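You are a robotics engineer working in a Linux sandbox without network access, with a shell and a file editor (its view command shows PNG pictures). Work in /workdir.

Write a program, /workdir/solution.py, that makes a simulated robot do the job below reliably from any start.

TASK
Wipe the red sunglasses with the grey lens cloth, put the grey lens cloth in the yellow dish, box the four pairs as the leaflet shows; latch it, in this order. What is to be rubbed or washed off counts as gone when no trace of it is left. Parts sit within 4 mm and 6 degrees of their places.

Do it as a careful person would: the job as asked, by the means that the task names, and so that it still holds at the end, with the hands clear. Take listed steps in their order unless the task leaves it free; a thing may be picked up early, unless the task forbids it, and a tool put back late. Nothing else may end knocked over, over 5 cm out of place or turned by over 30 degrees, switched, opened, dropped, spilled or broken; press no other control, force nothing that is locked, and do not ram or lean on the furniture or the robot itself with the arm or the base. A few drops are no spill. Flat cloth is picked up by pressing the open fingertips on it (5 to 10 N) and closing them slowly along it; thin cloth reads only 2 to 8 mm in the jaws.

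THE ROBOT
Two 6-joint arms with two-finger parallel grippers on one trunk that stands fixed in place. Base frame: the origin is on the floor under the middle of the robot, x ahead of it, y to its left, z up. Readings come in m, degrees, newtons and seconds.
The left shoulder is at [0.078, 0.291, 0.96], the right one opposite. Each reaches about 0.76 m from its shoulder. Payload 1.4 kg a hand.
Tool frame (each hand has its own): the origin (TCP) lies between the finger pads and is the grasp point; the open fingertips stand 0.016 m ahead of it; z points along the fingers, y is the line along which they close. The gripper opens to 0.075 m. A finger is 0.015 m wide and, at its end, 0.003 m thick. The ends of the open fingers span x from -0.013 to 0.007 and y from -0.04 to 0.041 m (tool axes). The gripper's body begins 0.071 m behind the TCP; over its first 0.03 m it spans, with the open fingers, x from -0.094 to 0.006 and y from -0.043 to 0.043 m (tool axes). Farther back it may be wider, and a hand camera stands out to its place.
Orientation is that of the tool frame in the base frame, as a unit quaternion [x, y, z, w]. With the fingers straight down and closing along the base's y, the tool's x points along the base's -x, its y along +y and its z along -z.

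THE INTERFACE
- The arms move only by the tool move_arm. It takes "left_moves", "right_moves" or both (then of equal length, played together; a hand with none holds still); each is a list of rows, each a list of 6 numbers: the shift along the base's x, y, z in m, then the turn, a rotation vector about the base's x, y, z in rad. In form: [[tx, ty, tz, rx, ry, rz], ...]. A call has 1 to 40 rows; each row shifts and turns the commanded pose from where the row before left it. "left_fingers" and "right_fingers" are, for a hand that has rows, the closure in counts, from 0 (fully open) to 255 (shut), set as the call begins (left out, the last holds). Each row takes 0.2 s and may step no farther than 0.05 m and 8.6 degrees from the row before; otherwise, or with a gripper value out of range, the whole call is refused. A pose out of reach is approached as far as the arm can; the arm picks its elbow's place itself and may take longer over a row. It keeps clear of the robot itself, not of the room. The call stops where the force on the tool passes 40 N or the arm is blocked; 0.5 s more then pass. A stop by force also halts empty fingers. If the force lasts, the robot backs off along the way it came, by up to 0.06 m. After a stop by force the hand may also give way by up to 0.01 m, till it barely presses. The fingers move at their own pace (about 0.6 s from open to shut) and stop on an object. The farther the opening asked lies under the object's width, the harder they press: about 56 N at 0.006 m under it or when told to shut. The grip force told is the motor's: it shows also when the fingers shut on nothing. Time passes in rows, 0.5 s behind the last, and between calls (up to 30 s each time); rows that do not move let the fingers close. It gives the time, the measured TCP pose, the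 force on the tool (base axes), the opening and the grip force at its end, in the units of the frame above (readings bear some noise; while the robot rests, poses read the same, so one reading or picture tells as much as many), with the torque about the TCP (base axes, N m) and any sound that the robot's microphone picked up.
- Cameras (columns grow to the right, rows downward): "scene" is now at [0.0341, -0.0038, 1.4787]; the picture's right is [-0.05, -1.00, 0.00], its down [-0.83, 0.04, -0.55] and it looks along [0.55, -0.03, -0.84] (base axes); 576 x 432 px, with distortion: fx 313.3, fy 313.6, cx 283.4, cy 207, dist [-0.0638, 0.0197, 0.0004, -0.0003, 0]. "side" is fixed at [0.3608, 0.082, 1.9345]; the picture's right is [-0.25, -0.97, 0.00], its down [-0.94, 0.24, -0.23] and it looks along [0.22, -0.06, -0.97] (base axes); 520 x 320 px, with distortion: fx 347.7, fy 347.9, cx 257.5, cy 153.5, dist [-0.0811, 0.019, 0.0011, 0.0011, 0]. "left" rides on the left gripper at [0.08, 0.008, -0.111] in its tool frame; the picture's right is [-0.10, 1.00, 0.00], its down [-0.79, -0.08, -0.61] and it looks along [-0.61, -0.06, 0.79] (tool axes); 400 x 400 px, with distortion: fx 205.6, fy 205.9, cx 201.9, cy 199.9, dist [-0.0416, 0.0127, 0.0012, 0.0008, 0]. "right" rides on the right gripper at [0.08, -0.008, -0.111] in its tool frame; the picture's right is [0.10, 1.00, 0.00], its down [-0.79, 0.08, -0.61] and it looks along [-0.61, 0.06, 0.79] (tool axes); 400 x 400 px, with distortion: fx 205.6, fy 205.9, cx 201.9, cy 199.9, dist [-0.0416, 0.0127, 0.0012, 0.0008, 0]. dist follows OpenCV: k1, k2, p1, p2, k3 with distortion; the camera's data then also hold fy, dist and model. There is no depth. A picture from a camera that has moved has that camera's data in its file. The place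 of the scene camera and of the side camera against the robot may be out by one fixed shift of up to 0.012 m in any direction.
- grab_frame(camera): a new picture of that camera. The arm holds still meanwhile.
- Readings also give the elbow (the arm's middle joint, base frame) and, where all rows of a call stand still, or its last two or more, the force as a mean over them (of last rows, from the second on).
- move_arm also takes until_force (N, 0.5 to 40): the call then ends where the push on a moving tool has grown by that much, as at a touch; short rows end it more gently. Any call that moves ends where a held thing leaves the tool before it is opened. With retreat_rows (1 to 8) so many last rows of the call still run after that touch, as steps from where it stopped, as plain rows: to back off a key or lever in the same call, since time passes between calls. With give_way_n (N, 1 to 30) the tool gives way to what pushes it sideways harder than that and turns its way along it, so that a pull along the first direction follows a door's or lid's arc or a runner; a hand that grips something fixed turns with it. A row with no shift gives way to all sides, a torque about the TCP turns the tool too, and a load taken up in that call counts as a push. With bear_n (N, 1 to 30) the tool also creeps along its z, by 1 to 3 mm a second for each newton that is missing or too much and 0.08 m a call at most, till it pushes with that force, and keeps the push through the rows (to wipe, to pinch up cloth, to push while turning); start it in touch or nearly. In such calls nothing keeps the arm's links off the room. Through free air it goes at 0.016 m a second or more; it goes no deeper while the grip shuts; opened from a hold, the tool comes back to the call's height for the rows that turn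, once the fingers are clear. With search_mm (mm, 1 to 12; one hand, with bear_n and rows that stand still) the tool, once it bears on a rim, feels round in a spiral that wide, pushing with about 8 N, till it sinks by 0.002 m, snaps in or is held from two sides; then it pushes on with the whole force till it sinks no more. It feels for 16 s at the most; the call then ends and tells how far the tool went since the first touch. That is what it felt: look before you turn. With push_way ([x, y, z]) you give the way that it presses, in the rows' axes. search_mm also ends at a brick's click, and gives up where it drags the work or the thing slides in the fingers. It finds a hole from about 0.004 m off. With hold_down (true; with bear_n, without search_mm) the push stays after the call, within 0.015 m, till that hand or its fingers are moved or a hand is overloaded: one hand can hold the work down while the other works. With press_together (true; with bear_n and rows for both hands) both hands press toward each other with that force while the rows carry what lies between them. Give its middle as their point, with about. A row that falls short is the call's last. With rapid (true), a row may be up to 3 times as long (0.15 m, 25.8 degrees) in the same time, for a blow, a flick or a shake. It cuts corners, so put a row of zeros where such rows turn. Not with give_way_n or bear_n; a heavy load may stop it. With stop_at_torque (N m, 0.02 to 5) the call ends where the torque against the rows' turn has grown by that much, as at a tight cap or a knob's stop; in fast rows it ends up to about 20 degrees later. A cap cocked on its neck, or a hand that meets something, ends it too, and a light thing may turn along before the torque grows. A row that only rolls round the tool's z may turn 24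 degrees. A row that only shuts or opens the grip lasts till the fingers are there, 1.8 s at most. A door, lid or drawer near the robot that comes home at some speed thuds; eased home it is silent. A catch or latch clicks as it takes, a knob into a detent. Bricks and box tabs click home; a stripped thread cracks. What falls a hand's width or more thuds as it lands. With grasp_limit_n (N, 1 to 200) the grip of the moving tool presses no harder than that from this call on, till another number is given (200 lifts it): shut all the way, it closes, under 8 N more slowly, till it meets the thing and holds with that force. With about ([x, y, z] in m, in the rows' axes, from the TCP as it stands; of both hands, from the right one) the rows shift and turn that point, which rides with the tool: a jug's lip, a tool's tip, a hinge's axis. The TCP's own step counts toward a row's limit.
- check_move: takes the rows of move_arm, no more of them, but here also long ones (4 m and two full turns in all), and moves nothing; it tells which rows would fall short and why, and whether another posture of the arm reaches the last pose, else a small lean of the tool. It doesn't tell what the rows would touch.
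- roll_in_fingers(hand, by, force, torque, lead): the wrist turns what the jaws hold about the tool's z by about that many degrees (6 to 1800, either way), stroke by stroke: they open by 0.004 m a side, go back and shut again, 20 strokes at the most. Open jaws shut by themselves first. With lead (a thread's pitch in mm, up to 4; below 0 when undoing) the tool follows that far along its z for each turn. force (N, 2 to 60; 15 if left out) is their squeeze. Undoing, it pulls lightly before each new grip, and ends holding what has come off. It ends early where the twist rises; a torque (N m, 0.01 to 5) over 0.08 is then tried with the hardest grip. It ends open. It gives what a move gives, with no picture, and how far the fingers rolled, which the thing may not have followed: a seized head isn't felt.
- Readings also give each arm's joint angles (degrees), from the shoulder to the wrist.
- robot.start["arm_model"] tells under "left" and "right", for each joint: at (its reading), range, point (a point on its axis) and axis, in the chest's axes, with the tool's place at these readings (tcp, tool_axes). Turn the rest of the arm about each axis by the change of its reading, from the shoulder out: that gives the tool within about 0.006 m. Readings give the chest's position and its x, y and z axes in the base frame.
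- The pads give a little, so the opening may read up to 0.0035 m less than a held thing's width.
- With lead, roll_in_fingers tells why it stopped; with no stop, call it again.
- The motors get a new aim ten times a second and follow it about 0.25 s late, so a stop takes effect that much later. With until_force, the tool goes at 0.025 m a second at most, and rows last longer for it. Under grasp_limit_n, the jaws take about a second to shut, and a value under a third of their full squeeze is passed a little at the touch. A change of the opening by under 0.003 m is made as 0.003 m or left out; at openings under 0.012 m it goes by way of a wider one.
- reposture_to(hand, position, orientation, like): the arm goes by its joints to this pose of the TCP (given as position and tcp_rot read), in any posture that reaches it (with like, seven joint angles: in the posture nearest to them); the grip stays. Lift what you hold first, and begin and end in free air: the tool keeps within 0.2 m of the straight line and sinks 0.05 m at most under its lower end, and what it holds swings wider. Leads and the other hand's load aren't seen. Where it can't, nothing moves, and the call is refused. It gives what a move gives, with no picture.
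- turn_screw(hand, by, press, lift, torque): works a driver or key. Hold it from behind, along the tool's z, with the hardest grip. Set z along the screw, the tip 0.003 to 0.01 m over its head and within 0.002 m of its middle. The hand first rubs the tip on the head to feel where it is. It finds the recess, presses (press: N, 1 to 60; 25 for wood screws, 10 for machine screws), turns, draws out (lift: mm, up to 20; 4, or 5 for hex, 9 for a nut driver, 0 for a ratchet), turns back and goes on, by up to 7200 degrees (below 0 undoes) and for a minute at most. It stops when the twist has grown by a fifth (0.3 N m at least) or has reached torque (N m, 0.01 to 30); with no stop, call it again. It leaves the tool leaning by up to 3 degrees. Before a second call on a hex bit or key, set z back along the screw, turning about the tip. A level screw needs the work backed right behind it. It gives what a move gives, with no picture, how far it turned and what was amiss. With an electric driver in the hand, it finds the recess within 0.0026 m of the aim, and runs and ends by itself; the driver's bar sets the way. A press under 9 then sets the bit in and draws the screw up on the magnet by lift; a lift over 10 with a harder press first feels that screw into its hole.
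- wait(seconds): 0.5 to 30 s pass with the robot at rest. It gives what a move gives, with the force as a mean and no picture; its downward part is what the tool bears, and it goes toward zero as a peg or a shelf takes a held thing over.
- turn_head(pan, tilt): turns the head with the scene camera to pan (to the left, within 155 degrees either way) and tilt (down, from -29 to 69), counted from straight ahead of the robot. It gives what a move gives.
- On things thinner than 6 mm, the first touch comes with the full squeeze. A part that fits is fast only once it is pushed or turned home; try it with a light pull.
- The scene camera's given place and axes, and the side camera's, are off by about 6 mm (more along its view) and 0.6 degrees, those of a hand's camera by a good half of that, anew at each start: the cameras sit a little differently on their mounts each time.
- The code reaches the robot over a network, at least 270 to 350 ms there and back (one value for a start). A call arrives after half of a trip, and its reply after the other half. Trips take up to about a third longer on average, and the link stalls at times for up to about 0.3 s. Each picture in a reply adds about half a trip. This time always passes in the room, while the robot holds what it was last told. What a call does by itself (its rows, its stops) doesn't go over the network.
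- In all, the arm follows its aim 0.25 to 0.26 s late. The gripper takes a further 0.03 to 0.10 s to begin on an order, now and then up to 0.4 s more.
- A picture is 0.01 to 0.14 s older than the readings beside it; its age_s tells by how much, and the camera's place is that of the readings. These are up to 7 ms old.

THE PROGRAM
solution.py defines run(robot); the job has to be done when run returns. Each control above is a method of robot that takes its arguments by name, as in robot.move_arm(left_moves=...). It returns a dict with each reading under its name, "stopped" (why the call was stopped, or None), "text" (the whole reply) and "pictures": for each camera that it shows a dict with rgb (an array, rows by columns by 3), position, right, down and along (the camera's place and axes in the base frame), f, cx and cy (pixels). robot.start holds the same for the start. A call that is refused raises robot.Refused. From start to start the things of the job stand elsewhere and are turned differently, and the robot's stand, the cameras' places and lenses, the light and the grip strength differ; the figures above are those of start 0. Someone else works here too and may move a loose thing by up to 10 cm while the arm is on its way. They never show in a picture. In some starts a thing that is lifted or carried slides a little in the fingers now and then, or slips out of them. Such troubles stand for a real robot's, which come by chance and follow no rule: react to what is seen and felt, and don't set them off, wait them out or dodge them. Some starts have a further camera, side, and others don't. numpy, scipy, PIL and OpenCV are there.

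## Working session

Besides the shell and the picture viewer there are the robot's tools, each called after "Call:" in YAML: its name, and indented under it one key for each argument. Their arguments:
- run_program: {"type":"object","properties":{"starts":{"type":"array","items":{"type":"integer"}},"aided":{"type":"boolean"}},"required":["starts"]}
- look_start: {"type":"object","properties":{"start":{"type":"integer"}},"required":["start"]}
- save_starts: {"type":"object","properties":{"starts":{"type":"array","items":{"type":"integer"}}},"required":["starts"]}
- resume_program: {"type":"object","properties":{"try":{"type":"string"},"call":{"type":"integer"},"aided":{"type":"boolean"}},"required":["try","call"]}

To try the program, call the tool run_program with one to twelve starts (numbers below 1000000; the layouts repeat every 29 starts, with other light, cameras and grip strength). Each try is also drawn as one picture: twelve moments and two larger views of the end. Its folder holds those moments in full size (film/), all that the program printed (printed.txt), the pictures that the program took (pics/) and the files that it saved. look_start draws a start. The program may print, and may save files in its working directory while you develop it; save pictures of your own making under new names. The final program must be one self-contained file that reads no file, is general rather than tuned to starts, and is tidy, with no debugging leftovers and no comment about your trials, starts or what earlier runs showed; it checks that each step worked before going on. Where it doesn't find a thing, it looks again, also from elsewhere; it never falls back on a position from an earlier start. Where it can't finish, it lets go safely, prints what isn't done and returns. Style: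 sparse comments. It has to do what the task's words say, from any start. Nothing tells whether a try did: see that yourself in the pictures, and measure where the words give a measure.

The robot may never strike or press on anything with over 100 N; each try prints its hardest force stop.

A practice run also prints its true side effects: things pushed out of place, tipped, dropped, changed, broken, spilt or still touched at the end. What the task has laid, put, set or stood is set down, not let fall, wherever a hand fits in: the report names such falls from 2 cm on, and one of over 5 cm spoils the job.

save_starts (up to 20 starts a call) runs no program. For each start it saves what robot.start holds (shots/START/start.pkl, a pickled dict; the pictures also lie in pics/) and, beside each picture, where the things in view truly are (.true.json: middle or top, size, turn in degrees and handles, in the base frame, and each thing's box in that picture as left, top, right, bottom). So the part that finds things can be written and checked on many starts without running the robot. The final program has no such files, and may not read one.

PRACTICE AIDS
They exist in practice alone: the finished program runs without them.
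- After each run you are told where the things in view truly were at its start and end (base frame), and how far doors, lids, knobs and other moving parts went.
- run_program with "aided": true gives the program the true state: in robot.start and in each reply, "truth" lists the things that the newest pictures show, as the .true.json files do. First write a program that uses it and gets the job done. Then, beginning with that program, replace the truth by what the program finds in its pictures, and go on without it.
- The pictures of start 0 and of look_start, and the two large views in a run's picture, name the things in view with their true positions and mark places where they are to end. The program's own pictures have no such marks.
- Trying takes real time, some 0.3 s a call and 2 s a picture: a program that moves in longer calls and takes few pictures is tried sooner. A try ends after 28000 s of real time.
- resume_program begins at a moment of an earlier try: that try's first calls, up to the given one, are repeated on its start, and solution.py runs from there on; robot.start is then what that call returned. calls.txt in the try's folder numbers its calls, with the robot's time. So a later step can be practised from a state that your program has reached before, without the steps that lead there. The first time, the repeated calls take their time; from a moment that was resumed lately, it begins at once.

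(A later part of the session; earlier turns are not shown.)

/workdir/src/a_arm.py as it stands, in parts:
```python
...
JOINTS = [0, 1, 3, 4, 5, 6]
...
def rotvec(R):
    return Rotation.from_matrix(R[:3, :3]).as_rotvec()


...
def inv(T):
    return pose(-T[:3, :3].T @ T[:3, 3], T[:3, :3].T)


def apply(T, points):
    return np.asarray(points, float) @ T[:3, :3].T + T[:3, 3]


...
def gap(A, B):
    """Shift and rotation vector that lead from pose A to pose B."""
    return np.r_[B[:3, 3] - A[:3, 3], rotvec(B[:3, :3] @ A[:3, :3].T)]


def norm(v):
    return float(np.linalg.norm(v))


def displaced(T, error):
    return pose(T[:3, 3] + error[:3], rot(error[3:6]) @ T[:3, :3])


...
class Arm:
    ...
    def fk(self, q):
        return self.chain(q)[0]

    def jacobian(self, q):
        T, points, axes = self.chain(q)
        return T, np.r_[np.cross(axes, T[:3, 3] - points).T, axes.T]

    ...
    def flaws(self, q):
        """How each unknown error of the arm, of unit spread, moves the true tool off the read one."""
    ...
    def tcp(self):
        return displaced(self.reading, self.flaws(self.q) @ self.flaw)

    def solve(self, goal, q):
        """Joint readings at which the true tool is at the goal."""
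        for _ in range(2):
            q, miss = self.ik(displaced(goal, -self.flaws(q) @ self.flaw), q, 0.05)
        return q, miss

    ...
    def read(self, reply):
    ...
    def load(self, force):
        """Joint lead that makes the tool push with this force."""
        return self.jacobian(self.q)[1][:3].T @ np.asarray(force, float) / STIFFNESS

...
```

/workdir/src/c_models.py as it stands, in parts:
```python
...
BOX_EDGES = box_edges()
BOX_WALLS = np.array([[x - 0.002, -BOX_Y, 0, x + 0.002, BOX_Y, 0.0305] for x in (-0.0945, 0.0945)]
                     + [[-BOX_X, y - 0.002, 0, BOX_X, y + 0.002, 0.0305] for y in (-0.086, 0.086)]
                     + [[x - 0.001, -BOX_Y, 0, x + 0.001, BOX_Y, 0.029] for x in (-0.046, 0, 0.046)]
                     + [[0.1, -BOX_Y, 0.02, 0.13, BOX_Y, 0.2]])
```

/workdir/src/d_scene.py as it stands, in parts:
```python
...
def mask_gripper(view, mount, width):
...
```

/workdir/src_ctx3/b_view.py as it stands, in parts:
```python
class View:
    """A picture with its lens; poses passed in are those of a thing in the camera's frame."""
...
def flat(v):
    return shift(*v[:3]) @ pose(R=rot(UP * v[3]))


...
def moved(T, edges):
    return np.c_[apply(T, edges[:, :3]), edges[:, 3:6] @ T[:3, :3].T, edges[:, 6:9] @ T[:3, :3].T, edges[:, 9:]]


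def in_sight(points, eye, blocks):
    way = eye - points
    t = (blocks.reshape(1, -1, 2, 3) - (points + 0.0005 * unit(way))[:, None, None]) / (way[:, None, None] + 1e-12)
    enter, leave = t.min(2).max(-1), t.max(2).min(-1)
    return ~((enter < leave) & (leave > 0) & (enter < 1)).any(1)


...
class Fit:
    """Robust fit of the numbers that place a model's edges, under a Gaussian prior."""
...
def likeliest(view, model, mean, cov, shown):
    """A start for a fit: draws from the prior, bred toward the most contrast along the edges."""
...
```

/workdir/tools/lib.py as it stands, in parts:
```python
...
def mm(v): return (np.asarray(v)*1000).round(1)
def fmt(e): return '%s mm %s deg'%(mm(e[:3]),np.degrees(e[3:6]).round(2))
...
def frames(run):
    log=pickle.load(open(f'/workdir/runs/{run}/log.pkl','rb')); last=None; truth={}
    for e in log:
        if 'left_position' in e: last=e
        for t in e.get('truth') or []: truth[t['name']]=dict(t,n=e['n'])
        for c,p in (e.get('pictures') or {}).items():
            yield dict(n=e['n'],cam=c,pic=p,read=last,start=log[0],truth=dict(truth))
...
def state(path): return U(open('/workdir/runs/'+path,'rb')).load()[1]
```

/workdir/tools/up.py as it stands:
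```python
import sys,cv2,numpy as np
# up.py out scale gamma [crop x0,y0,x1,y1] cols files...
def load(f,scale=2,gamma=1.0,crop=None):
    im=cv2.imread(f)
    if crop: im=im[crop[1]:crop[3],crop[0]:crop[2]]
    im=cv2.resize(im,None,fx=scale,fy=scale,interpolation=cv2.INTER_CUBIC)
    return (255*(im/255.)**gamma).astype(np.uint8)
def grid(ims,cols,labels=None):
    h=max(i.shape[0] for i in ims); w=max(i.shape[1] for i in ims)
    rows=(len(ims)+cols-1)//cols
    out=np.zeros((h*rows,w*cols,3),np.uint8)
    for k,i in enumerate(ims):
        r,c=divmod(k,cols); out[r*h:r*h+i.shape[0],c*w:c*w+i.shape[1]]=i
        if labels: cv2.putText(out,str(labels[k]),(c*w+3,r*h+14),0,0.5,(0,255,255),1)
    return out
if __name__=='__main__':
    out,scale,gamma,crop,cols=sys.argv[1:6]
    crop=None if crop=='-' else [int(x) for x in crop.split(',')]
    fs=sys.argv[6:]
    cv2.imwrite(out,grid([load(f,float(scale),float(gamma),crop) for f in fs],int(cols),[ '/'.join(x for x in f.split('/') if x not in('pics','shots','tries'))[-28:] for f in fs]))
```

View /tmp/a.png

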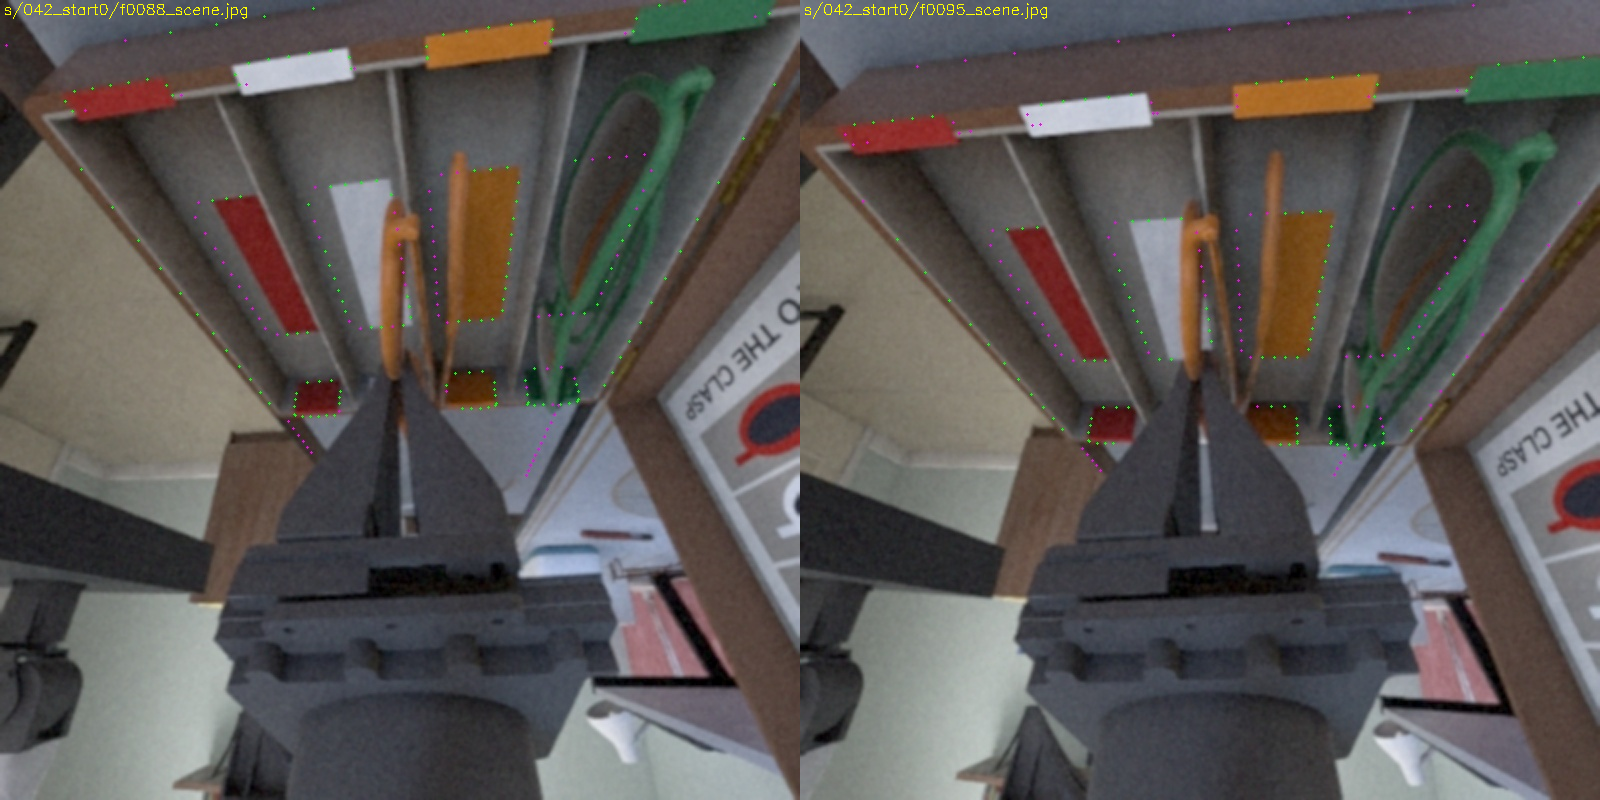

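```bash
cd /workdir && cat tools/jerr.py; cat tools/replay.py; cat src/c_models.py
```

```text
import sys,pickle; sys.path.insert(0,'/workdir/tools')
from kin import *
np.set_printoptions(precision=2,suppress=True,linewidth=200,sign=' ',floatmode='fixed')
L=pickle.load(open(sys.argv[1]+'/log.pkl','rb')); h=sys.argv[2]
prev=None
for r in L:
    q=np.array(r[h+'_joint angles'])[J]
    qm,e=ik(h,np.array(r[h+'_position']),Rot.from_quat(r[h+'_tcp_rot']),q)
    qc,e=ik(h,r['cp'][h],Rot.from_quat(r['cr'][h]),q)
    x,Rt,P,A=fk(h,q,full=True)
    tau=np.cross(A,x-P)@np.array(r[h+'_contact_force'])+A@np.array(r[h+'_torque'])
    if not r['pictures'] or r['n']==0: print('%2d'%r['n'],'cmd-q',qc-qm,'dq',qm-(prev if prev is not None else qm),'tau',-tau, 'fkerr %.1f'%(1000*np.linalg.norm(x-r[h+'_position'])))
    prev=qm
# replay.py RUN : runs solution.py against the logged replies, in /tmp/replay
import sys,os,pickle,runpy,shutil
log=pickle.load(open(f'/workdir/runs/{sys.argv[1]}/log.pkl','rb'))
class End(BaseException): pass
class R:
    class Refused(Exception): pass
    start=log[0]; i=0
    def __getattr__(s,name):
        def f(**k):
            s.i+=1
            if s.i>=len(log) or log[s.i]['call']!=name: raise End('diverged at %d: %s'%(s.i,name))
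            return log[s.i]
        return f
shutil.rmtree('/tmp/replay',ignore_errors=True); os.makedirs('/tmp/replay'); os.chdir('/tmp/replay')
g=runpy.run_path('/workdir/solution.py')
try: g['run'](R())
except End as e: print(e)
print(open('out.txt').read())


TONES = {"red": (1, -1, 0), "white": (1, 0.3, -0.3), "orange": (0.8, 0.2, -1), "green": (-1, 1.3, -0.3),
         "brown": (0.9, 0, -1), "pale": (0, 0, 1), "dark": (-0.25, -0.35, -0.4)}
HUES = {"red": (1.0, -0.05), "orange": (0.53, -0.85), "green": (-0.75, -0.66)}
SLOTS = {"red": -0.069, "white": -0.023, "orange": 0.023, "green": 0.069}
BOX_X, BOX_Y, BOX_TOP, BOX_FLOOR, BOX_INSIDE = 0.0965, 0.088, 0.0308, 0.0056, 0.0822
LID_PIVOT, CLASP_PIVOT, SHUT_TOP = shift(0.098, 0, 0.032), shift(-0.0974, 0, 0.0402), 0.059
BOARD_X, BOARD_Y, BOARD_THICK = 0.1034, 0.45, 0.005
FINGER_BACK = np.array([[7.1, 2.2, 12.4], [7.9, 6.6, -15.3], [8.6, 13.9, -35.1], [8.2, 20.4, -49.6], [8.8, 21.4, -53.9]]) / 1000
FINGER_FIN = np.array([[-2.7, 0, 15.7], [-15.9, 0, 1.9], [-26.5, 0, -14.9], [-41.1, 0, -37.7]]) / 1000
SHAPES = {
    "red": dict(rim=(41.3, 22.8, 30.7, 20.9, 3.3, -0.8, 2.9, 0.2), wrap=(-8.4, 0.6, 4.2, 0.5), gauge=(1.6, 0.4),
                bridge=(-8.5, 31.6, 34.2, 2.2), temple=(6.6, 76.8, 30.6, 98.0, -1.3, -2.6, 133.2, -5.4, -26.3)),
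    "white": dict(rim=(41.4, 22.2, 30.2, 21.2, 3.4, -0.6, 3.2, 0.7), wrap=(-8.9, 2.8, 2.8, 0.5), gauge=(1.5, 0.6),
                  bridge=(-8.4, 32.0, 33.8, 2.4), temple=(6.6, 76.8, 30.6, 98.0, -1.3, -2.6, 133.2, -5.4, -26.3)),
    "orange": dict(rim=(35.4, 22.2, 25.6, 20.6, 2.4, -1.4, 3.5, 0.2), wrap=(-6.4, 2.8, 1.2, 0.4), gauge=(1.7, 0.4),
                   bridge=(-6.3, 32.3, 32.3, 2.0), temple=(4.6, 65.4, 30.9, 98.6, -1.1, -2.7, 129.8, -5.2, -25.5)),
    "green": dict(rim=(41.2, 22.1, 30.6, 20.2, 3.4, -2.3, 4.5, 1.0), wrap=(-8.7, 1.2, 3.8, 0.6), gauge=(1.5, 0.5),
                  bridge=(-8.0, 31.5, 40.4, 1.9), temple=(6.6, 76.8, 30.6, 98.0, -1.3, -2.6, 133.2, -5.4, -26.3)),
}


def finger_edges(width):
    edges = []
    for s in (-1, 1):
        back, fin = ((line + [0, width / 2, 0]) * [1, s, 1] for line in (FINGER_BACK, FINGER_FIN))
        edges += [strip(a, b, [0, -s, 0], TONES["dark"], n) for a, b, n in zip(back, back[1:], (10, 8, 8, 4))]
        edges += [strip(a, b, [0, s, 0], TONES["dark"], n) for a, b, n in zip(fin, fin[1:], (4, 10, 8))]
        edges.append(strip(back[0] - [0, s * 0.0014, 0], back[0] - [0, s * 0.0008, 0], -UP, TONES["dark"], 3))
    return np.concatenate(edges)


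def box_edges():
    X, Y, top, floor = BOX_X, BOX_Y, BOX_TOP, BOX_FLOOR
    brown, edges = TONES["brown"], []
    for s in (-1, 1):
        inside, outside = s * BOX_INSIDE, s * Y
        for colour, x in SLOTS.items():
            tone = TONES["pale" if colour == "white" else colour]
            edges += [strip([x + s * 0.016, -0.04, floor], [x + s * 0.016, 0.04, floor], [-s, 0, 0], tone, 10),
                      strip([x - 0.016, s * 0.04, floor], [x + 0.016, s * 0.04, floor], [0, -s, 0], tone, 5),
                      strip([x - 0.014, outside, top], [x + 0.014, outside, top], [0, -s, 0], tone, 5),
                      strip([x - 0.014, inside, 0.0096], [x + 0.014, inside, 0.0096], UP, tone, 3)]
            for end in (x - 0.014, x + 0.014):
                inward = [np.sign(x - end), 0, 0]
                edges += [strip([end, outside, top], [end, inside, top], inward, tone, 2),
                          strip([end, inside, 0.03], [end, inside, 0.014], inward, tone, 3)]
        edges += [strip([s * 0.093, -0.08, top], [s * 0.093, 0.08, top], [s, 0, 0], brown, 12),
                  strip([-0.088, outside, 0.0005], [0.088, outside, 0.0005], UP, brown, 12)]
    edges.append(strip([-X, -0.08, 0.0007], [-X, 0.08, 0.0007], UP, brown, 16))
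    return np.concatenate(edges)


def board_edges(eye):
    X, Y, pale = BOARD_X, BOARD_Y, TONES["pale"]
    low = -BOARD_THICK if eye[0] < -X else 0
    edges = [strip([-X, -Y, low], [-X, Y, low], [1, 0, 0], pale, 70)]
    for s in (-1, 1):
        edges += [strip([X, s * 0.1, 0], [X, s * Y, 0], [-1, 0, 0], pale, 25),
                  strip([-X, s * Y, 0], [X, s * Y, 0], [0, -s, 0], pale, 12)]
    return np.concatenate(edges)


def shut_edges(eye):
    """The outline of the shut box as seen from the eye."""
    half, middle, axes = np.array([BOX_X, BOX_Y, SHUT_TOP / 2]), UP * SHUT_TOP / 2, np.eye(3)
    facing = {(i, s): s * (eye - middle)[i] > half[i] for i in range(3) for s in (-1, 1)}
    edges = []
    for (i, s), seen in facing.items():
        for (j, t), also in facing.items():
            if i != j and seen and not also:
                centre, span = middle + half * (s * axes[i] + t * axes[j]), 0.9 * half * axes[3 - i - j]
                edges.append(strip(centre - span, centre + span, -t * axes[j], TONES["brown"], int(200 * norm(span))))
    return np.concatenate(edges)


def clasp_edges(angle):
    dark = TONES["dark"]
    edges = [strip([-0.002, y, -0.002], [-0.003, y, -0.026], [0, -np.sign(y), 0], dark, 8) for y in (-0.0128, 0.0128)]
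    edges.append(strip([-0.005, -0.011, -0.03], [-0.005, 0.011, -0.03], UP, dark, 8))
    return moved(CLASP_PIVOT @ turn("y", np.degrees(angle)), np.concatenate(edges))


BOX_EDGES = box_edges()
BOX_WALLS = np.array([[x - 0.002, -BOX_Y, 0, x + 0.002, BOX_Y, 0.0305] for x in (-0.0945, 0.0945)]
                     + [[-BOX_X, y - 0.002, 0, BOX_X, y + 0.002, 0.0305] for y in (-0.086, 0.086)]
                     + [[x - 0.001, -BOX_Y, 0, x + 0.001, BOX_Y, 0.029] for x in (-0.046, 0, 0.046)]
                     + [[0.1, -BOX_Y, 0.02, 0.13, BOX_Y, 0.2]])
```

```bash
cd /workdir && cat > tools/free.py <<'EOF'
# free.py RUN STATE side : camera pose from the box alone (wide prior) against the arm model of STATE
from lib import *
run,st,side=sys.argv[1:4]
J=state(f'{run}/state_{st}.pkl'); arm=getattr(J,side); S=J.scene
b0=None
for f in frames(run):
    if f['cam']!=side or f['n']==0: continue
    arm.read(f['read']); v=View(f['pic']); mask_gripper(v,arm.mount,arm.width)
    tb=f['truth'].get('sunglasses box'); 
    if tb is not None and b0 is None: b0=tb
    db=np.r_[np.array(tb['centre'])-b0['centre'],np.radians(tb['yaw']-b0['yaw'])] if tb else np.zeros(4)
    B=flat(S.x[:4]+db); tcp=arm.tcp
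    eye=apply(inv(B),(tcp@arm.mount)[:3,3])
    if norm(eye[:2])>0.26 or eye[2]>0.35: continue
    cam=lambda x: displaced(tcp,x)@arm.mount
    model=lambda x: moved(inv(cam(x))@B,BOX_EDGES)
    vis=lambda x: in_sight(BOX_EDGES[:,:3],apply(inv(B),cam(x)[:3,3]),BOX_WALLS)
    mean=np.zeros(6); cov=np.diag([.007]*3+[.02]*3)**2
    fit=Fit(v,model,mean,cov,(8,5,3,2),likeliest(v,model,mean,cov,vis(mean)),vis)
    Jc=arm.jacobian(arm.q)[1]
    print(f['n'],'%d/%.2f'%(fit.count,fit.share),'q',np.degrees(arm.q).round(),fmt(fit.x),'sd',mm(np.sqrt(np.diag(fit.cov))[:3]),'dq',np.degrees(np.linalg.solve(Jc,fit.x)).round(1),'db',mm(db))
EOF
python3 tools/free.py 042_start0 folded_orange left; echo; python3 tools/free.py 042_start5 folded_orange left
```

```text
5 198/0.81 q [32. 37. 75. 43. 95. 10.] [-0.8  0.3  0.3] mm [0.12 0.03 0.16] deg sd [0.5 0.4 0.6] dq [ 0.1 -0.1  0.1  0.1  0.2  0.2] db [0. 0. 0. 0.]
7 163/0.81 q [ 34.  43.  72.  41.  66. -54.] [-0.3  0.  -0. ] mm [0.05 0.03 0.05] deg sd [0.5 0.4 0.2] dq [ 0.  -0.   0.   0.   0.1  0.1] db [0. 0. 0. 0.]
88 148/0.69 q [ 34.  53.  61.  49.  71. -56.] [-10.6  -7.2   0.3] mm [-0.04  0.27 -1.01] deg sd [0.2 0.1 0.2] dq [ 1.2 -1.1  2.  -0.8 -0.1  0.3] db [0. 0. 0. 0.]
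95 133/0.66 q [ 32.  58.  56.  52.  70. -56.] [-15.5  -9.8  -2.5] mm [-0.37  0.78 -1.38] deg sd [0.2 0.1 0.2] dq [ 1.6 -1.6  3.7 -1.7 -0.7  0.4] db [1. 0. 0. 0.]
131 206/0.83 q [40. 49. 52. 58. 93.  7.] [-9.5 -4.   0.6] mm [ 0.2   0.31 -0.21] deg sd [0.5 0.8 0.4] dq [ 1.  -1.1  1.8 -0.3  0.3  0.8] db [ 6.   0.   0.  17.5]
150 208/0.84 q [40. 49. 53. 58. 93.  8.] [-8.4 -3.8  0.4] mm [ 0.21  0.21 -0.23] deg sd [0.5 0.7 0.4] dq [ 1.  -0.9  1.5 -0.3  0.3  0.7] db [ 6.   0.   0.  17.5]
166 209/0.84 q [40. 48. 54. 57. 93.  8.] [-8.5 -3.7  0.2] mm [-0.08  0.13 -0.22] deg sd [0.5 0.7 0.4] dq [ 0.9 -1.3  2.3 -0.9  0.1  0.7] db [ 6.   0.   0.  17.5]

5 195/0.87 q [30. 39. 71. 45. 94.  8.] [-0.9 -0.1  0.4] mm [0.06 0.16 0.09] deg sd [0.5 0.5 0.6] dq [ 0.1 -0.  -0.1  0.3  0.   0.1] db [0. 0. 0. 0.]
7 159/0.81 q [ 33.  46.  70.  45.  65. -54.] [-0.8 -0.4 -0. ] mm [ 0.09 -0.13  0.05] deg sd [0.5 0.3 0.2] dq [ 0.1 -0.2  0.4 -0.3  0.2  0.2] db [0. 0. 0. 0.]
87 144/0.73 q [ 30.  52.  63.  47.  63. -57.] [-3.3 -3.1 -0. ] mm [ 0.11  0.06 -0.45] deg sd [0.2 0.2 0.2] dq [ 0.5 -0.1  0.2 -0.   0.1  0. ] db [0. 0. 0. 0.]
89 125/0.66 q [ 30.  56.  61.  47.  62. -57.] [-2.9 -3.2 -0.8] mm [ 0.1  -0.17 -0.35] deg sd [0.2 0.1 0.2] dq [ 0.5 -0.3  0.7 -0.6  0.2  0.1] db [0. 0. 0. 0.]
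98 162/0.78 q [36. 50. 56. 51. 97. 19.] [-1.4  0.  -0.3] mm [0.04 0.17 0.03] deg sd [0.4 0.6 0.3] dq [ 0.1 -0.1  0.3  0.  -0.   0.1] db [0. 0. 0. 0.]
146 63/0.44 q [14. 47. 66. 65. 90. 12.] [ 3.8  0.5 -2.2] mm [ 0.3   1.32 -0.8 ] deg sd [1.1 0.8 1.9] dq [-0.1  2.7 -4.1  2.8 -0.1 -0.9] db [0. 0. 0. 0.]
174 75/0.50 q [ 37.  34.  93.  33.  65. -51.] [-2.8 -4.8 -1.5] mm [-1.24 -0.39 -0.04] deg sd [0.4 0.7 1. ] dq [ 0.5 -0.5  1.7 -2.5 -0.6  0.7] db [0. 0. 0. 0.]
176 65/0.44 q [ 36.  38.  92.  31.  64. -50.] [-2.3 -3.7  1.4] mm [ 0.16 -0.27 -0.59] deg sd [0.3 0.6 1.1] dq [ 0.7 -0.1 -0.2  0.2  0.3 -0. ] db [0. 0. 0. 0.]
183 148/0.69 q [43. 33. 86. 40. 99. 25.] [-1.  -1.5  1. ] mm [-0.06 -0.13 -0.02] deg sd [0.3 0.7 0.5] dq [ 0.2 -0.1 -0.   0.   0.1  0.2] db [0. 0. 0. 0.]
195 15/0.08 q [ 56.  36.  92.  36. 108. -37.] [ -2.8 -11.2  -0. ] mm [-0.44  0.1  -1.19] deg sd [2.4 1.5 6.7] dq [ 1.   1.  -1.7  0.4 -0.4 -0.1] db [0. 0. 0. 0.]
203 15/0.08 q [ 55.  37.  92.  35. 108. -37.] [ -4.6 -13.5  -0.5] mm [-0.36  0.15 -1.45] deg sd [2.2 1.4 6.6] dq [ 1.4  1.2 -1.9  0.6 -0.3  0. ] db [0. 0. 0. 0.]
```

```bash
cd /workdir && cat > tools/heldtrue.py <<'EOF'
# heldtrue.py RUN colour a b : true centre of the held pair against the arm model of state_folded_colour
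from lib import *
run,c=sys.argv[1:3]; a,b=int(sys.argv[3]),int(sys.argv[4])
J=state(f'{run}/state_folded_{c}.pkl'); pair=J.pairs[c]; arm=[x for x in J.arms if x.held is pair][0]; S=J.scene
log=pickle.load(open(f'/workdir/runs/{run}/log.pkl','rb')); b0=None; q0=None
for e in log:
    T={t['name']:t for t in e.get('truth') or []}
    if b0 is None and 'sunglasses box' in T: b0=np.array(T['sunglasses box']['centre'])-[0,0,.016]
    if 'left_position' not in e: continue
    arm.read(e); dq=np.degrees(arm.q-q0) if q0 is not None else 0; q0=arm.q
    if a<=e['n']<=b and c+' sunglasses' in T:
        t=T[c+' sunglasses']; M=inv(S.box)@arm.tcp@pair.in_hand
        p=apply(M,[0,0,.022])
        print(e['n'],'dq',np.round(dq,1),'model',mm(p),'true-model',mm(np.array(t['centre'])-b0-p),'yaw %.1f'%(t['yaw']+90-np.degrees(rotvec(M)[2])),'tilt',t['tilt'],np.degrees(rotvec(M)[:2]).round(1),'F',e[arm.side+'_contact_force'],'w',arm.width,'box',T.get('sunglasses box',{}).get('centre'))
EOF
python3 tools/heldtrue.py 042_start0 orange 84 124;  python3 tools/heldtrue.py 042_start5 orange 83 96
```

```text
84 dq [-13.4  10.1 -21.4  64.2   0.    3.5] model [-151.8   63.6  255.5] true-model [-2.2 -1.6 -0.5] yaw -7.0 tilt 40 [-31.8 -23. ] F [-3.4, -0.4, -2.6] w 0.0024 box [0.487, 0.0, 0.769]
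85 dq [-11.1  43.5 -30.9  17.   25.3   7.4] model [-26.1 173.7 108. ] true-model [ 0.1 -1.7  2. ] yaw 0.9 tilt 2 [0.5 1.1] F [-4.9, 0.7, -1.4] w 0.0024 box [0.487, 0.0, 0.769]
87 dq [ 19.   23.1 -27.1  -5.1   3.1  18.8] model [ 7.5  5.3 53.8] true-model [-9.5 -6.3  2.2] yaw -0.1 tilt 4 [ 1.  -0.9] F [-2.9, 1.3, -0.2] w 0.0028 box [0.487, 0.0, 0.769]
89 dq [-1.2  3.7 -5.1  2.9 -1.4  0.1] model [14.5  8.  45.8] true-model [-14.5  -9.    3.2] yaw -1.1 tilt 2 [0.6 1.1] F [-8.6, 4.7, 2.7] w 0.0028 box [0.487, 0.0, 0.769]
90 dq [ 0.1  1.5  0.  -0.7  0.5  0.7] model [13.1  9.4 33.1] true-model [-15.1  -9.4   1.9] yaw -0.7 tilt 2 [1.5 1.9] F [-2.8, 0.4, 1.1] w 0.0024 box [0.487, 0.0, 0.769]
91 dq [-0.1 -0.3 -0.   0.2 -0.3 -0.4] model [14.   9.6 36. ] true-model [-16.   -9.6  -1. ] yaw -0.4 tilt 2 [1.2 1.6] F [-3.2, 1.4, -2.5] w 0.0024 box [0.487, 0.0, 0.769]
92 dq [ 0.2 -0.   0.  -0.1  0.3  0.1] model [13.7  9.  35.8] true-model [-15.7  -9.   -0.8] yaw -0.3 tilt 2 [1.4 1.5] F [-0.6, -1.4, -1.0] w 0.0024 box [0.488, 0.0, 0.769]
93 dq [-0.2  0.  -0.  -0.  -0.3 -0. ] model [14.2  9.4 35.8] true-model [-15.2  -9.4  -0.8] yaw -0.4 tilt 2 [1.2 1.6] F [-2.1, -0.1, -1.8] w 0.0024 box [0.488, 0.0, 0.769]
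94 dq [ 0.2 -0.   0.   0.   0.3  0. ] model [13.9  9.  35.9] true-model [-14.9  -9.   -0.9] yaw -0.3 tilt 2 [1.4 1.5] F [0.5, -2.1, -1.6] w 0.0024 box [0.488, 0.0, 0.769]
96 dq [-0.5  0.9  0.  -0.5 -0.9 -0.4] model [14.4 10.6 28.8] true-model [-15.4 -10.6   2.2] yaw -0.4 tilt 2 [0.8 2.2] F [-5.6, 1.5, 2.2] w 0.0024 box [0.488, 0.0, 0.769]
97 dq [-0.  -0.2 -0.  -0.   0.2  0.1] model [15.4 10.7 30.1] true-model [-16.4 -10.7   0.9] yaw -0.5 tilt 2 [0.8 1.9] F [-2.3, -0.5, 0.0] w 0.0024 box [0.489, 0.0, 0.769]
98 dq [-0.2  0.  -0.  -0.2 -0.5 -0.2] model [16.7 10.4 30.4] true-model [-15.7  -9.4   0.6] yaw -0.4 tilt 2 [0.3 1.9] F [-3.4, -0.2, 0.0] w 0.0024 box [0.49, 0.0, 0.769]
99 dq [ 0.2 -0.  -0.   0.   0.4  0.6] model [16.2 10.2 30.6] true-model [-15.2  -9.2   0.4] yaw -0.9 tilt 2 [0.7 2. ] F [-3.1, 1.4, 1.0] w 0.0024 box [0.49, 0.0, 0.769]
100 dq [-0.2  0.1 -0.  -0.1 -0.3 -0.6] model [17.3 10.9 30.4] true-model [-16.3  -9.9   0.6] yaw -0.5 tilt 2 [0.4 1.8] F [-6.9, 2.1, -1.5] w 0.0024 box [0.49, 0.0, 0.769]
101 dq [ 0.2  0.4 -0.  -0.2  0.3  0.6] model [16.4 10.6 27. ] true-model [-15.4  -9.6   3. ] yaw -0.9 tilt 1 [0.8 1.9] F [-6.4, 3.8, 1.7] w 0.0024 box [0.49, 0.0, 0.769]
102 dq [ 0.1 -0.4 -0.   0.2  0.1 -0. ] model [16.7  9.7 30.8] true-model [-15.7  -8.7  -0.8] yaw -0.7 tilt 1 [0.8 1.7] F [1.0, -0.3, -0.3] w 0.0024 box [0.491, 0.0, 0.769]
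103 dq [-0.3  0.1  0.1 -0.1 -0.4 -0.5] model [17.6 10.5 30.2] true-model [-16.6 -10.5  -0.2] yaw -0.6 tilt 1 [0.3 1.8] F [-3.7, 0.0, -0.4] w 0.0024 box [0.491, 0.0, 0.769]
104 dq [ 0.1  0.  -0.  -0.   0.3  0.5] model [17.3 10.4 30.1] true-model [-15.3 -10.4  -0.1] yaw -1.0 tilt 1 [0.6 1.8] F [-3.1, 0.7, -1.0] w 0.0024 box [0.491, 0.0, 0.769]
105 dq [-0.2  0.  -0.  -0.  -0.3 -0.4] model [18.  10.6 30.1] true-model [-16.  -10.6  -0.1] yaw -0.7 tilt 1 [0.3 1.8] F [-4.6, 0.8, -0.8] w 0.0024 box [0.491, 0.0, 0.769]
106 dq [ 0.2 -0.1  0.   0.   0.3 -0. ] model [17.6 10.2 30.7] true-model [-15.6 -10.2  -0.7] yaw -0.5 tilt 1 [0.6 1.7] F [-1.9, 0.7, -2.4] w 0.0024 box [0.491, 0.0, 0.769]
107 dq [ 0.1  0.3 -0.  -0.1  0.1  0. ] model [17.2  9.8 28.4] true-model [-15.2  -9.8   1.6] yaw -0.5 tilt 1 [0.7 1.8] F [-3.7, 0.9, 1.6] w 0.0024 box [0.491, 0.0, 0.769]
108 dq [-0.2 -0.2  0.   0.  -0.4 -0.1] model [18.  10.3 30.3] true-model [-16.  -10.3  -0.3] yaw -0.5 tilt 1 [0.3 1.8] F [-0.6, -0.7, -0.9] w 0.0024 box [0.491, 0.0, 0.769]
109 dq [ 0.2 -0.  -0.  -0.   0.4  0.5] model [17.6 10.1 30.2] true-model [-15.6 -10.1  -0.2] yaw -0.8 tilt 1 [0.5 1.7] F [-0.9, 0.0, -0.4] w 0.0024 box [0.491, 0.0, 0.769]
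110 dq [-0.2  0.  -0.  -0.  -0.3 -0.5] model [18.5 10.4 30.2] true-model [-16.5 -10.4  -0.2] yaw -0.7 tilt 1 [0.3 1.6] F [-4.8, 0.5, -2.7] w 0.0024 box [0.492, 0.0, 0.769]
111 dq [ 0.1 -0.1  0.   0.   0.3  0.1] model [18.2 10.1 30.6] true-model [-16.2 -10.1  -0.6] yaw -0.6 tilt 1 [0.5 1.4] F [-1.4, -1.1, -1.6] w 0.0024 box [0.492, 0.0, 0.769]
112 dq [-0.1  0.   0.  -0.1 -0.3 -0.1] model [18.2  9.9 30.3] true-model [-15.2  -9.9  -0.3] yaw -0.6 tilt 1 [0.4 1.5] F [1.1, -1.9, -0.2] w 0.0024 box [0.492, 0.0, 0.769]
113 dq [ 0.1  0.2 -0.  -0.1  0.3  0.1] model [18.2 10.4 28.4] true-model [-15.2  -9.4   1.6] yaw -0.5 tilt 1 [0.6 1.5] F [-3.3, 0.8, 0.9] w 0.0024 box [0.492, 0.0, 0.769]
114 dq [ 0.  -0.2 -0.   0.1  0.1  0. ] model [18.6 10.3 30.4] true-model [-15.6  -9.3  -0.4] yaw -0.6 tilt 1 [0.7 1.3] F [-2.8, -0.3, -1.8] w 0.0024 box [0.492, 0.0, 0.769]
115 dq [-0.1  0.   0.  -0.1 -0.3 -0.1] model [18.7 10.3 30.1] true-model [-15.7  -9.3  -0.1] yaw -0.6 tilt 1 [0.4 1.5] F [-1.7, -0.9, -1.6] w 0.0024 box [0.492, 0.0, 0.769]
116 dq [ 0.  -0.  -0.  -0.  -0.1 -0. ] model [18.6  9.8 30.3] true-model [-15.6  -8.8  -0.3] yaw -0.6 tilt 1 [0.3 1.5] F [0.5, -2.8, -1.5] w 0.0024 box [0.492, 0.0, 0.769]
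117 dq [ 0.2 -0.   0.  -0.1  0.5  0.7] model [18.5  9.6 30.4] true-model [-15.5  -9.6  -0.4] yaw -1.0 tilt 1 [0.6 1.5] F [1.2, -1.5, -0.4] w 0.0024 box [0.493, 0.0, 0.769]
118 dq [-0.2  0.  -0.  -0.1 -0.3 -0.5] model [19.9 10.2 30.2] true-model [-15.9 -10.2  -0.2] yaw 0.3 tilt 1 [0.3 1.3] F [-3.3, -0.1, -1.0] w 0.0024 box [0.493, 0.0, 0.769]
119 dq [ 0.1  0.2 -0.  -0.1  0.2  0. ] model [19.5 10.2 28.2] true-model [-15.5 -10.2   1.8] yaw 0.3 tilt 1 [0.7 1.3] F [-6.0, 3.6, -0.1] w 0.0024 box [0.493, 0.0, 0.769]
120 dq [ 0.   0.  -0.  -0.   0.1  0. ] model [19.6 10.2 28.1] true-model [-15.6  -9.2   1.9] yaw 0.3 tilt 1 [0.7 1.3] F [-6.3, 3.1, 0.4] w 0.0024 box [0.493, 0.0, 0.769]
121 dq [-0.7 -9.   3.6  2.8 -3.8  0.8] model [ 8.5  8.8 88.9] true-model [-9.5 -4.8 -0.9] yaw 0.6 tilt 3 [-3.9  1.2] F [5.7, -3.4, 0.0] w 0.0024 box [0.493, 0.0, 0.769]
122 dq [-46.9 -23.1  40.4   4.6   4.1 -52.6] model [-64.2 370.2  80.9] true-model [ 1.2 -1.2  1.1] yaw 0.9 tilt 2 [ 0.3 -0.2] F [-3.6, -2.5, -0.2] w 0.0028 box [0.493, 0.0, 0.769]
124 dq [  0.5   5.5   5.4 -11.6   0.4   0.6] model [-63.  368.8  25.7] true-model [2.  0.2 2.3] yaw 1.0 tilt 3 [ 0.8 -0.4] F [-0.6, 1.1, 1.6] w 0.0028 box [0.493, 0.0, 0.769]
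83 dq [-12.1   8.2 -21.4  65.5   7.9   5.2] model [-159.9   63.1  256.1] true-model [-3.1 -1.1  1.9] yaw -7.1 tilt 35 [-25.6 -24. ] F [-3.7, 0.0, -3.3] w 0.0026 box [0.487, 0.0, 0.769]
84 dq [-14.4  44.  -31.3  16.6  18.    3.3] model [-23.7 170.9 113. ] true-model [-1.3 -1.9  2. ] yaw -1.0 tilt 0 [-0.  0.] F [-4.8, 0.1, -1.0] w 0.0026 box [0.487, 0.0, 0.769]
86 dq [ 19.1  21.1 -23.5  -9.4   3.2  20.8] model [10.7  2.4 59.7] true-model [-3.7 -2.4  1.3] yaw -0.5 tilt 2 [ 0.3 -1.6] F [0.1, 0.1, 0.8] w 0.0027 box [0.487, 0.0, 0.769]
88 dq [-0.5  3.4 -2.3 -0.3 -0.5  0.1] model [16.6  2.8 42. ] true-model [-3.6 -2.8  1. ] yaw -0.9 tilt 1 [ 0.3 -0.5] F [-5.7, 1.6, -0.3] w 0.0027 box [0.487, 0.0, 0.769]
90 dq [ 0.1  1.5 -0.2 -0.5  0.1  0.2] model [15.7  2.9 30.3] true-model [-3.7 -2.9  0.7] yaw -1.2 tilt 1 [0.7 0.1] F [-2.6, 1.3, 0.3] w 0.0027 box [0.487, 0.0, 0.769]
91 dq [ 0.1 -0.1 -0.1  0.1  0.  -0. ] model [15.7  2.2 31.7] true-model [-3.7 -2.2  0.3] yaw -1.0 tilt 1 [0.6 0. ] F [-2.1, 1.1, -1.6] w 0.0027 box [0.487, 0.0, 0.769]
92 dq [ 0.   0.   0.   0.   0.2 -0.6] model [16.2  2.6 31.3] true-model [-4.2 -1.6 -0.3] yaw -0.6 tilt 1 [ 0.7 -0.3] F [-2.9, 1.0, -0.8] w 0.0027 box [0.487, 0.0, 0.769]
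93 dq [-0.   0.2 -0.  -0.2  0.3  0.7] model [16.8  3.3 29.8] true-model [-3.8 -2.3  1.2] yaw -1.2 tilt 1 [ 1.1 -0.2] F [-2.2, 2.2, 1.6] w 0.0027 box [0.487, 0.0, 0.769]
94 dq [ 0.  -0.   0.  -0.4 -0.   0.2] model [17.9  2.4 30.1] true-model [-1.9 -1.4 -2.1] yaw -2.4 tilt 0 [ 0.8 -0.4] F [-2.1, 1.3, 1.1] w 0.0128 box [0.487, 0.0, 0.769]
95 dq [-0.1 -2.8 -0.4  2.   0.3  0.1] model [19.8  3.2 54.9] true-model [ -3.8  -2.2 -26.9] yaw -2.6 tilt 0 [ 0.5 -1.6] F [6.1, -3.4, -0.1] w 0.0128 box [0.487, 0.0, 0.769]
96 dq [ 0.6 -4.8 -1.   4.8  0.2  0.8] model [11.7  1.2 98.2] true-model [  4.3  -0.2 -70.2] yaw -2.8 tilt 0 [ 0.1 -2.2] F [0.1, 0.1, -1.4] w 0.0128 box [0.487, 0.0, 0.769]
```

```bash
cd /workdir && cat > /tmp/t.py <<'EOF'
import sys; sys.path.insert(0,'/workdir/tools')
from lib import *
run='042_start0'
J=state(f'{run}/state_folded_orange.pkl'); arm=J.left
print(arm.flaw.reshape(-1,6).round(2))
log=pickle.load(open(f'/workdir/runs/{run}/log.pkl','rb'))
for e in log:
    if e['n'] in (4,6,8,58,60,84,85,87,89,90,119,121,122,130):
        arm.read(e); q=np.radians(e['left_joint angles'])[JOINTS]
        print(e['n'],e['left_joint angles'],'fk->read',fmt(gap(arm.fk(q),arm.reading)),'flaw',fmt(arm.flaws(arm.q)@arm.flaw),e['chest position'],e['left_elbow'], e['left_torque'])
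print(log[87]['text'])
EOF
python3 /tmp/t.py
```

```text
[[-0.59  0.87  0.45  2.36 -0.62  0.49]
 [-0.38  0.21  0.35  0.57 -0.13 -0.38]
 [ 1.55  0.17  0.32  1.01  0.24 -0.22]
 [ 1.83 -0.02  0.28  0.18 -0.54  0.79]
 [ 0.71 -0.05 -0.37  0.57  1.17 -0.1 ]]
4 [32.5, 36.7, 0.0, 75.0, 43.2, 94.7, 10.2] fk->read [-0.   0.1 -0.2] mm [-0.04 -0.03 -0.03] deg flaw [-6.6 18.6 -9.6] mm [2.16 6.03 1.45] deg [0.0, -0.0001, 0.96] [0.2101, 0.2038, 1.1719] [-0.05, 0.06, 0.02]
6 [33.5, 43.5, 0.0, 72.2, 41.1, 65.9, -54.0] fk->read [-0.3  0.1  0.1] mm [ 0.01 -0.02 -0.01] deg flaw [ -4.4  21.3 -10.5] mm [3.11 6.14 1.69] deg [0.0, -0.0001, 0.96] [0.228, 0.1892, 1.152] [0.03, -0.03, 0.05]
8 [4.1, 26.4, 0.0, 87.9, 56.7, 90.8, 2.8] fk->read [-0.4  0.  -0.2] mm [ 0.09  0.09 -0.02] deg flaw [-13.4   2.9  -0.3] mm [-1.07  6.02  1.58] deg [0.0, -0.0001, 0.96] [0.1968, 0.2901, 1.196] [-0.04, -0.06, -0.06]
58 [-7.4, 40.2, 0.0, 76.5, 58.3, 91.7, -9.0] fk->read [-0.2 -0.3  0.3] mm [-0.1   0.01 -0.08] deg flaw [-14.1  -1.5   1. ] mm [-2.21  5.71  1.74] deg [0.0, -0.0001, 0.96] [0.2488, 0.3239, 1.1619] [-0.02, -0.05, -0.06]
60 [-15.7, 26.5, 0.0, 107.1, 48.3, 67.5, -109.1] fk->read [0.3 0.5 0.1] mm [-0.01 -0.1   0.07] deg flaw [-13.   -3.3  -0.5] mm [-2.26  5.47  1.81] deg [0.0, -0.0001, 0.96] [0.193, 0.3369, 1.1961] [0.03, 0.08, 0.02]
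84 [25.6, -13.6, 0.0, 118.8, 37.4, 42.2, -82.5] fk->read [-0.3  0.4 -0.1] mm [0.08 0.01 0.1 ] deg flaw [ -2.1  10.8 -13.4] mm [2.45 6.27 1.11] deg [0.0, -0.0001, 0.96] [0.0221, 0.3179, 1.217] [-0.08, -0.01, 0.0]
85 [14.5, 29.8, 0.0, 88.0, 54.5, 67.5, -75.1] fk->read [ 0.2  0.1 -0.1] mm [-0.01  0.02 -0.03] deg flaw [-11.3  10.7  -3.4] mm [0.94 6.26 1.8 ] deg [0.0, -0.0001, 0.96] [0.207, 0.2618, 1.1888] [-0.07, -0.09, -0.07]
87 [33.5, 53.0, 0.0, 60.9, 49.4, 70.6, -56.3] fk->read [-0.  -0.2  0.3] mm [-0.06 -0.04  0.11] deg flaw [-5.  22.1 -8.2] mm [3.06 6.   1.92] deg [0.0, -0.0001, 0.96] [0.252, 0.1731, 1.119] [0.07, 0.02, 0.02]
89 [32.3, 56.7, 0.0, 55.8, 52.3, 69.2, -56.2] fk->read [ 0.1 -0.1  0.2] mm [-0.05 -0.04  0.07] deg flaw [-5.4 21.7 -7.5] mm [2.94 6.05 1.91] deg [-0.0001, -0.0001, 0.96] [0.263, 0.171, 1.1052] [0.08, -0.02, -0.17]
90 [32.4, 58.2, 0.0, 55.8, 51.6, 69.7, -55.5] fk->read [-0.3 -0.2  0.3] mm [-0.03  0.03 -0.01] deg flaw [-5.5 22.  -7. ] mm [2.96 6.04 1.93] deg [0.0, -0.0001, 0.96] [0.2658, 0.1692, 1.0989] [0.01, 0.1, -0.13]
119 [31.8, 58.9, 0.0, 55.7, 50.3, 69.1, -56.0] fk->read [0.2 0.2 0.1] mm [ 0.06 -0.04  0.03] deg flaw [-5.8 21.8 -7.3] mm [2.89 6.09 1.9 ] deg [0.0, -0.0001, 0.96] [0.2689, 0.17, 1.096] [0.01, 0.13, -0.02]
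121 [31.1, 49.9, 0.0, 59.2, 53.1, 65.4, -55.2] fk->read [-0.3  0.2 -0.5] mm [ 0.   -0.02  0.05] deg flaw [-5.3 20.2 -8.2] mm [2.82 6.15 1.77] deg [0.0, -0.0001, 0.96] [0.2499, 0.1851, 1.13] [0.06, -0.06, -0.03]
122 [-15.8, 26.8, 0.0, 99.6, 57.7, 69.5, -107.8] fk->read [-0.3  0.1  0. ] mm [0.01 0.01 0.02] deg flaw [-12.5  -3.1   0.2] mm [-2.2   5.35  1.86] deg [0.0, -0.0001, 0.96] [0.1938, 0.338, 1.1959] [-0.03, -0.06, 0.09]
130 [40.1, 49.1, 0.0, 51.8, 58.2, 93.2, 7.3] fk->read [ 0.1  0.3 -0.1] mm [-0.04  0.04  0.09] deg flaw [-2.4 22.  -8.9] mm [3.01 5.65 1.74] deg [0.0, -0.0001, 0.96] [0.228, 0.159, 1.1329] [-0.09, 0.02, 0.01]
clock: 229.3
left_position: [0.4869, -0.0077, 0.8351]
left_tcp_rot: [0.705, 0.674, -0.135, 0.174]
left_contact_force: [-2.9, 1.3, -0.2]
left_mean force: [-2.55, 1.31, 0.52]
left_torque: [0.07, 0.02, 0.02]
left_grip_width: 0.0028
left_finger_force: 24.0
left_joint angles: [33.5, 53.0, 0.0, 60.9, 49.4, 70.6, -56.3]
left_elbow: [0.252, 0.1731, 1.119]
right_position: [0.2843, -0.3573, 0.9696]
right_tcp_rot: [-0.022, 0.999, 0.008, -0.023]
right_contact_force: [0.6, 0.5, 1.8]
right_mean force: [0.29, 0.45, 1.86]
right_torque: [0.05, 0.05, 0.04]
right_grip_width: 0.0
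right_finger_force: 11.1
right_joint angles: [-11.8, 3.0, 0.0, 104.4, 75.4, 89.7, -14.3]
right_elbow: [0.093, -0.307, 1.224]
left joints allow a turn about the tool's z of: [60.0, -180.0]
chest position: [0.0, -0.0001, 0.96]
chest axes: [[1.0, 0.0, 0.0], [0.0, 1.0, 0.0], [0.0, 0.0, 1.0]]
head pan, tilt: [-2.7, 56.6]
```

```bash
cd /workdir && ls runs | tail -32 | tr '\n' ' '; grep -E "state|tilt [0-9]+$" runs/040_start0/out.txt | tr '\n' ';'; python3 tools/free.py 040_start0 folded_orange left
```

```text
029_start13 030_start13 031_start13 032_start13 033_start13 034_start13 035_start13 036_start0 036_start10 036_start12 036_start3 037_start0 037_start10 037_start12 038_start12 038_start17 038_start19 039_start12 039_start17 040_start0 040_start10 040_start11 040_start12 040_start3 040_start4 040_start5 040_start6 041_start0 042_start0 042_start10 042_start3 042_start5 == state step1 call 16;== state folded_green call 38;tilt 15;== state step4 call 154;== state folded_orange call 187;tilt 0;== state step5 call 205;== state folded_white call 227;tilt 0;== state step6 call 247;== state folded_red call 269;tilt 0;== state step7 call 313;== state step8 call 324;== state step9 call 365;5 197/0.81 q [33. 37. 74. 44. 95. 11.] [-0.8  3.1 -0.3] mm [ 0.1  -0.07  0.49] deg sd [0.5 0.5 0.6] dq [-0.2 -0.6  1.  -0.4  0.2  0.2] db [0. 0. 0. 0.]
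7 159/0.81 q [ 33.  44.  72.  41.  66. -54.] [-0.1  0.8 -0.4] mm [0.16 0.17 0.28] deg sd [0.5 0.4 0.3] dq [-0.   0.  -0.   0.1  0.1  0.2] db [0. 0. 0. 0.]
87 203/0.83 q [40. 48. 53. 58. 93.  7.] [-2.6 -1.2  0.5] mm [ 0.04 -0.09  0.28] deg sd [0.5 0.8 0.4] dq [ 0.3 -0.4  0.7 -0.2  0.3  0.5] db [0. 0. 0. 0.]
103 206/0.83 q [40. 48. 53. 58. 93.  7.] [-3.4 -1.9  0.2] mm [ 0.02 -0.07  0.12] deg sd [0.6 0.8 0.4] dq [ 0.4 -0.5  0.9 -0.4  0.3  0.5] db [0. 0. 0. 0.]
122 198/0.80 q [39. 47. 55. 57. 93.  7.] [-2.3 -1.2  0.3] mm [-0.05 -0.05  0.18] deg sd [0.5 0.7 0.4] dq [ 0.3 -0.4  0.7 -0.3  0.2  0.4] db [0. 0. 0. 0.]
164 203/0.83 q [40. 46. 56. 56. 93.  8.] [-0.6  0.3  0.2] mm [-0.13 -0.17  0.1 ] deg sd [0.6 0.8 0.4] dq [ 0.  -0.5  0.8 -0.6  0.1  0.1] db [-1.  0.  0.  0.]
191 151/0.75 q [ 34.  52.  62.  46.  72. -54.] [-7.4 -5.9 -0.2] mm [ 0.17  0.29 -0.96] deg sd [0.2 0.2 0.2] dq [ 1.  -0.3  0.6  0.1 -0.   0. ] db [-1.  0.  0.  0.]
194 145/0.69 q [ 34.  55.  60.  46.  71. -53.] [-8.7 -6.9 -0.4] mm [ 0.19  0.29 -1.  ] deg sd [0.2 0.1 0.2] dq [ 1.1 -0.5  1.  -0.2  0.   0.1] db [-1.  0.  0.  0.]
204 154/0.76 q [37. 47. 62. 45. 99. 19.] [ 0.1  2.6 -0.1] mm [0.06 0.06 0.06] deg sd [0.4 0.6 0.3] dq [-0.2 -0.3  0.6 -0.2 -0.1 -0.2] db [-1.  0.  0.  0.]
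249 77/0.59 q [15. 41. 76. 57. 91. 13.] [-0.5  0.6  0.2] mm [ 0.02 -0.28 -0.07] deg sd [0.9 0.7 1.6] dq [-0.  -0.4  0.7 -0.5  0.1 -0.1] db [-1.  0.  0.  0.]
273 92/0.52 q [ 38.  32.  99.  26.  67. -51.] [-2.6  0.  -0.3] mm [ 0.32  0.41 -0.42] deg sd [0.2 0.2 0.4] dq [ 0.2  0.  -0.2  0.7 -0.1 -0.2] db [-1.  0.  0.  0.]
275 57/0.38 q [ 38.  35.  97.  25.  66. -50.] [-3.7 -2.7 -3.9] mm [-1.31  0.5   0.28] deg sd [0.3 0.4 0.6] dq [ 0.1 -0.1  1.6 -2.3 -1.1  1. ] db [-1.  0.  0.  0.]
294 143/0.66 q [ 45.  30.  89.  36. 101.  27.] [ 1.1  5.8 -0.7] mm [ 0.37 -0.04  0.24] deg sd [0.4 0.7 0.5] dq [-0.5 -0.5  0.9 -0.2  0.1 -0.4] db [-2.  0.  0.  0.]
312 148/0.69 q [ 45.  30.  90.  35. 101.  27.] [ 1.   6.2 -0.8] mm [ 0.39 -0.05  0.38] deg sd [0.4 0.8 0.5] dq [-0.5 -0.5  1.  -0.2  0.2 -0.3] db [-2.  0.  0.  0.]
326 20/0.09 q [ 58.  34.  94.  32. 109. -36.] [2.7 3.9 1. ] mm [ 0.19 -0.15  0.24] deg sd [2.5 1.3 6.8] dq [-0.5 -0.3  0.4 -0.1  0.1 -0.3] db [-2.  0.  0.  0.]
332 21/0.09 q [ 58.  33.  94.  33. 109. -35.] [0.5 1.7 1. ] mm [ 0.13 -0.07 -0.04] deg sd [1.6 1.4 2.6] dq [-0.1 -0.3  0.3  0.   0.1 -0.2] db [-1.  0.  0.  0.]
338 19/0.10 q [ 58.  35.  93.  33. 109. -35.] [ 3.  -0.7  0.5] mm [-0.27 -0.08 -0.42] deg sd [2.3 1.2 6.5] dq [-0.3  0.  -0.1 -0.4 -0.3 -0.7] db [-1.  0.  0.  0.]
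344 22/0.10 q [ 58.  34.  93.  33. 109. -35.] [ 1.6  1.9 -1.4] mm [ 0.12 -0.04 -0.09] deg sd [1.8 1.1 3.1] dq [-0.3 -0.   0.4 -0.4 -0.  -0.4] db [-1.  0.  0.  0.]
350 18/0.08 q [ 58.  35.  94.  33. 109. -35.] [3.1 4.  1.1] mm [ 0.14 -0.15  0.2 ] deg sd [2.6 1.4 6.8] dq [-0.6 -0.4  0.4 -0.1  0.1 -0.4] db [-1.  0.  0.  0.]
355 15/0.07 q [ 58.  34.  94.  33. 109. -35.] [ 1.5 -3.9  0.4] mm [-0.22 -0.07 -0.18] deg sd [2.6 2.1 6.7] dq [ 0.1  0.6 -1.   0.2 -0.1 -0.1] db [-1.  0.  0.  0.]
360 24/0.10 q [ 58.  34.  94.  33. 109. -35.] [-2.5  1.6  9.4] mm [ 0.28 -0.61 -0.04] deg sd [1.  1.1 2.5] dq [ 0.4 -1.4  0.1  1.2  0.8  0.1] db [-1.  0.  0.  0.]
365 21/0.09 q [ 58.  34.  93.  33. 109. -35.] [0.1 1.6 1.7] mm [-0.   -0.07 -0.09] deg sd [1.6 1.4 2.9] dq [-0.1 -0.5  0.4 -0.  -0.  -0.2] db [-1.  0.  0.  0.]
```

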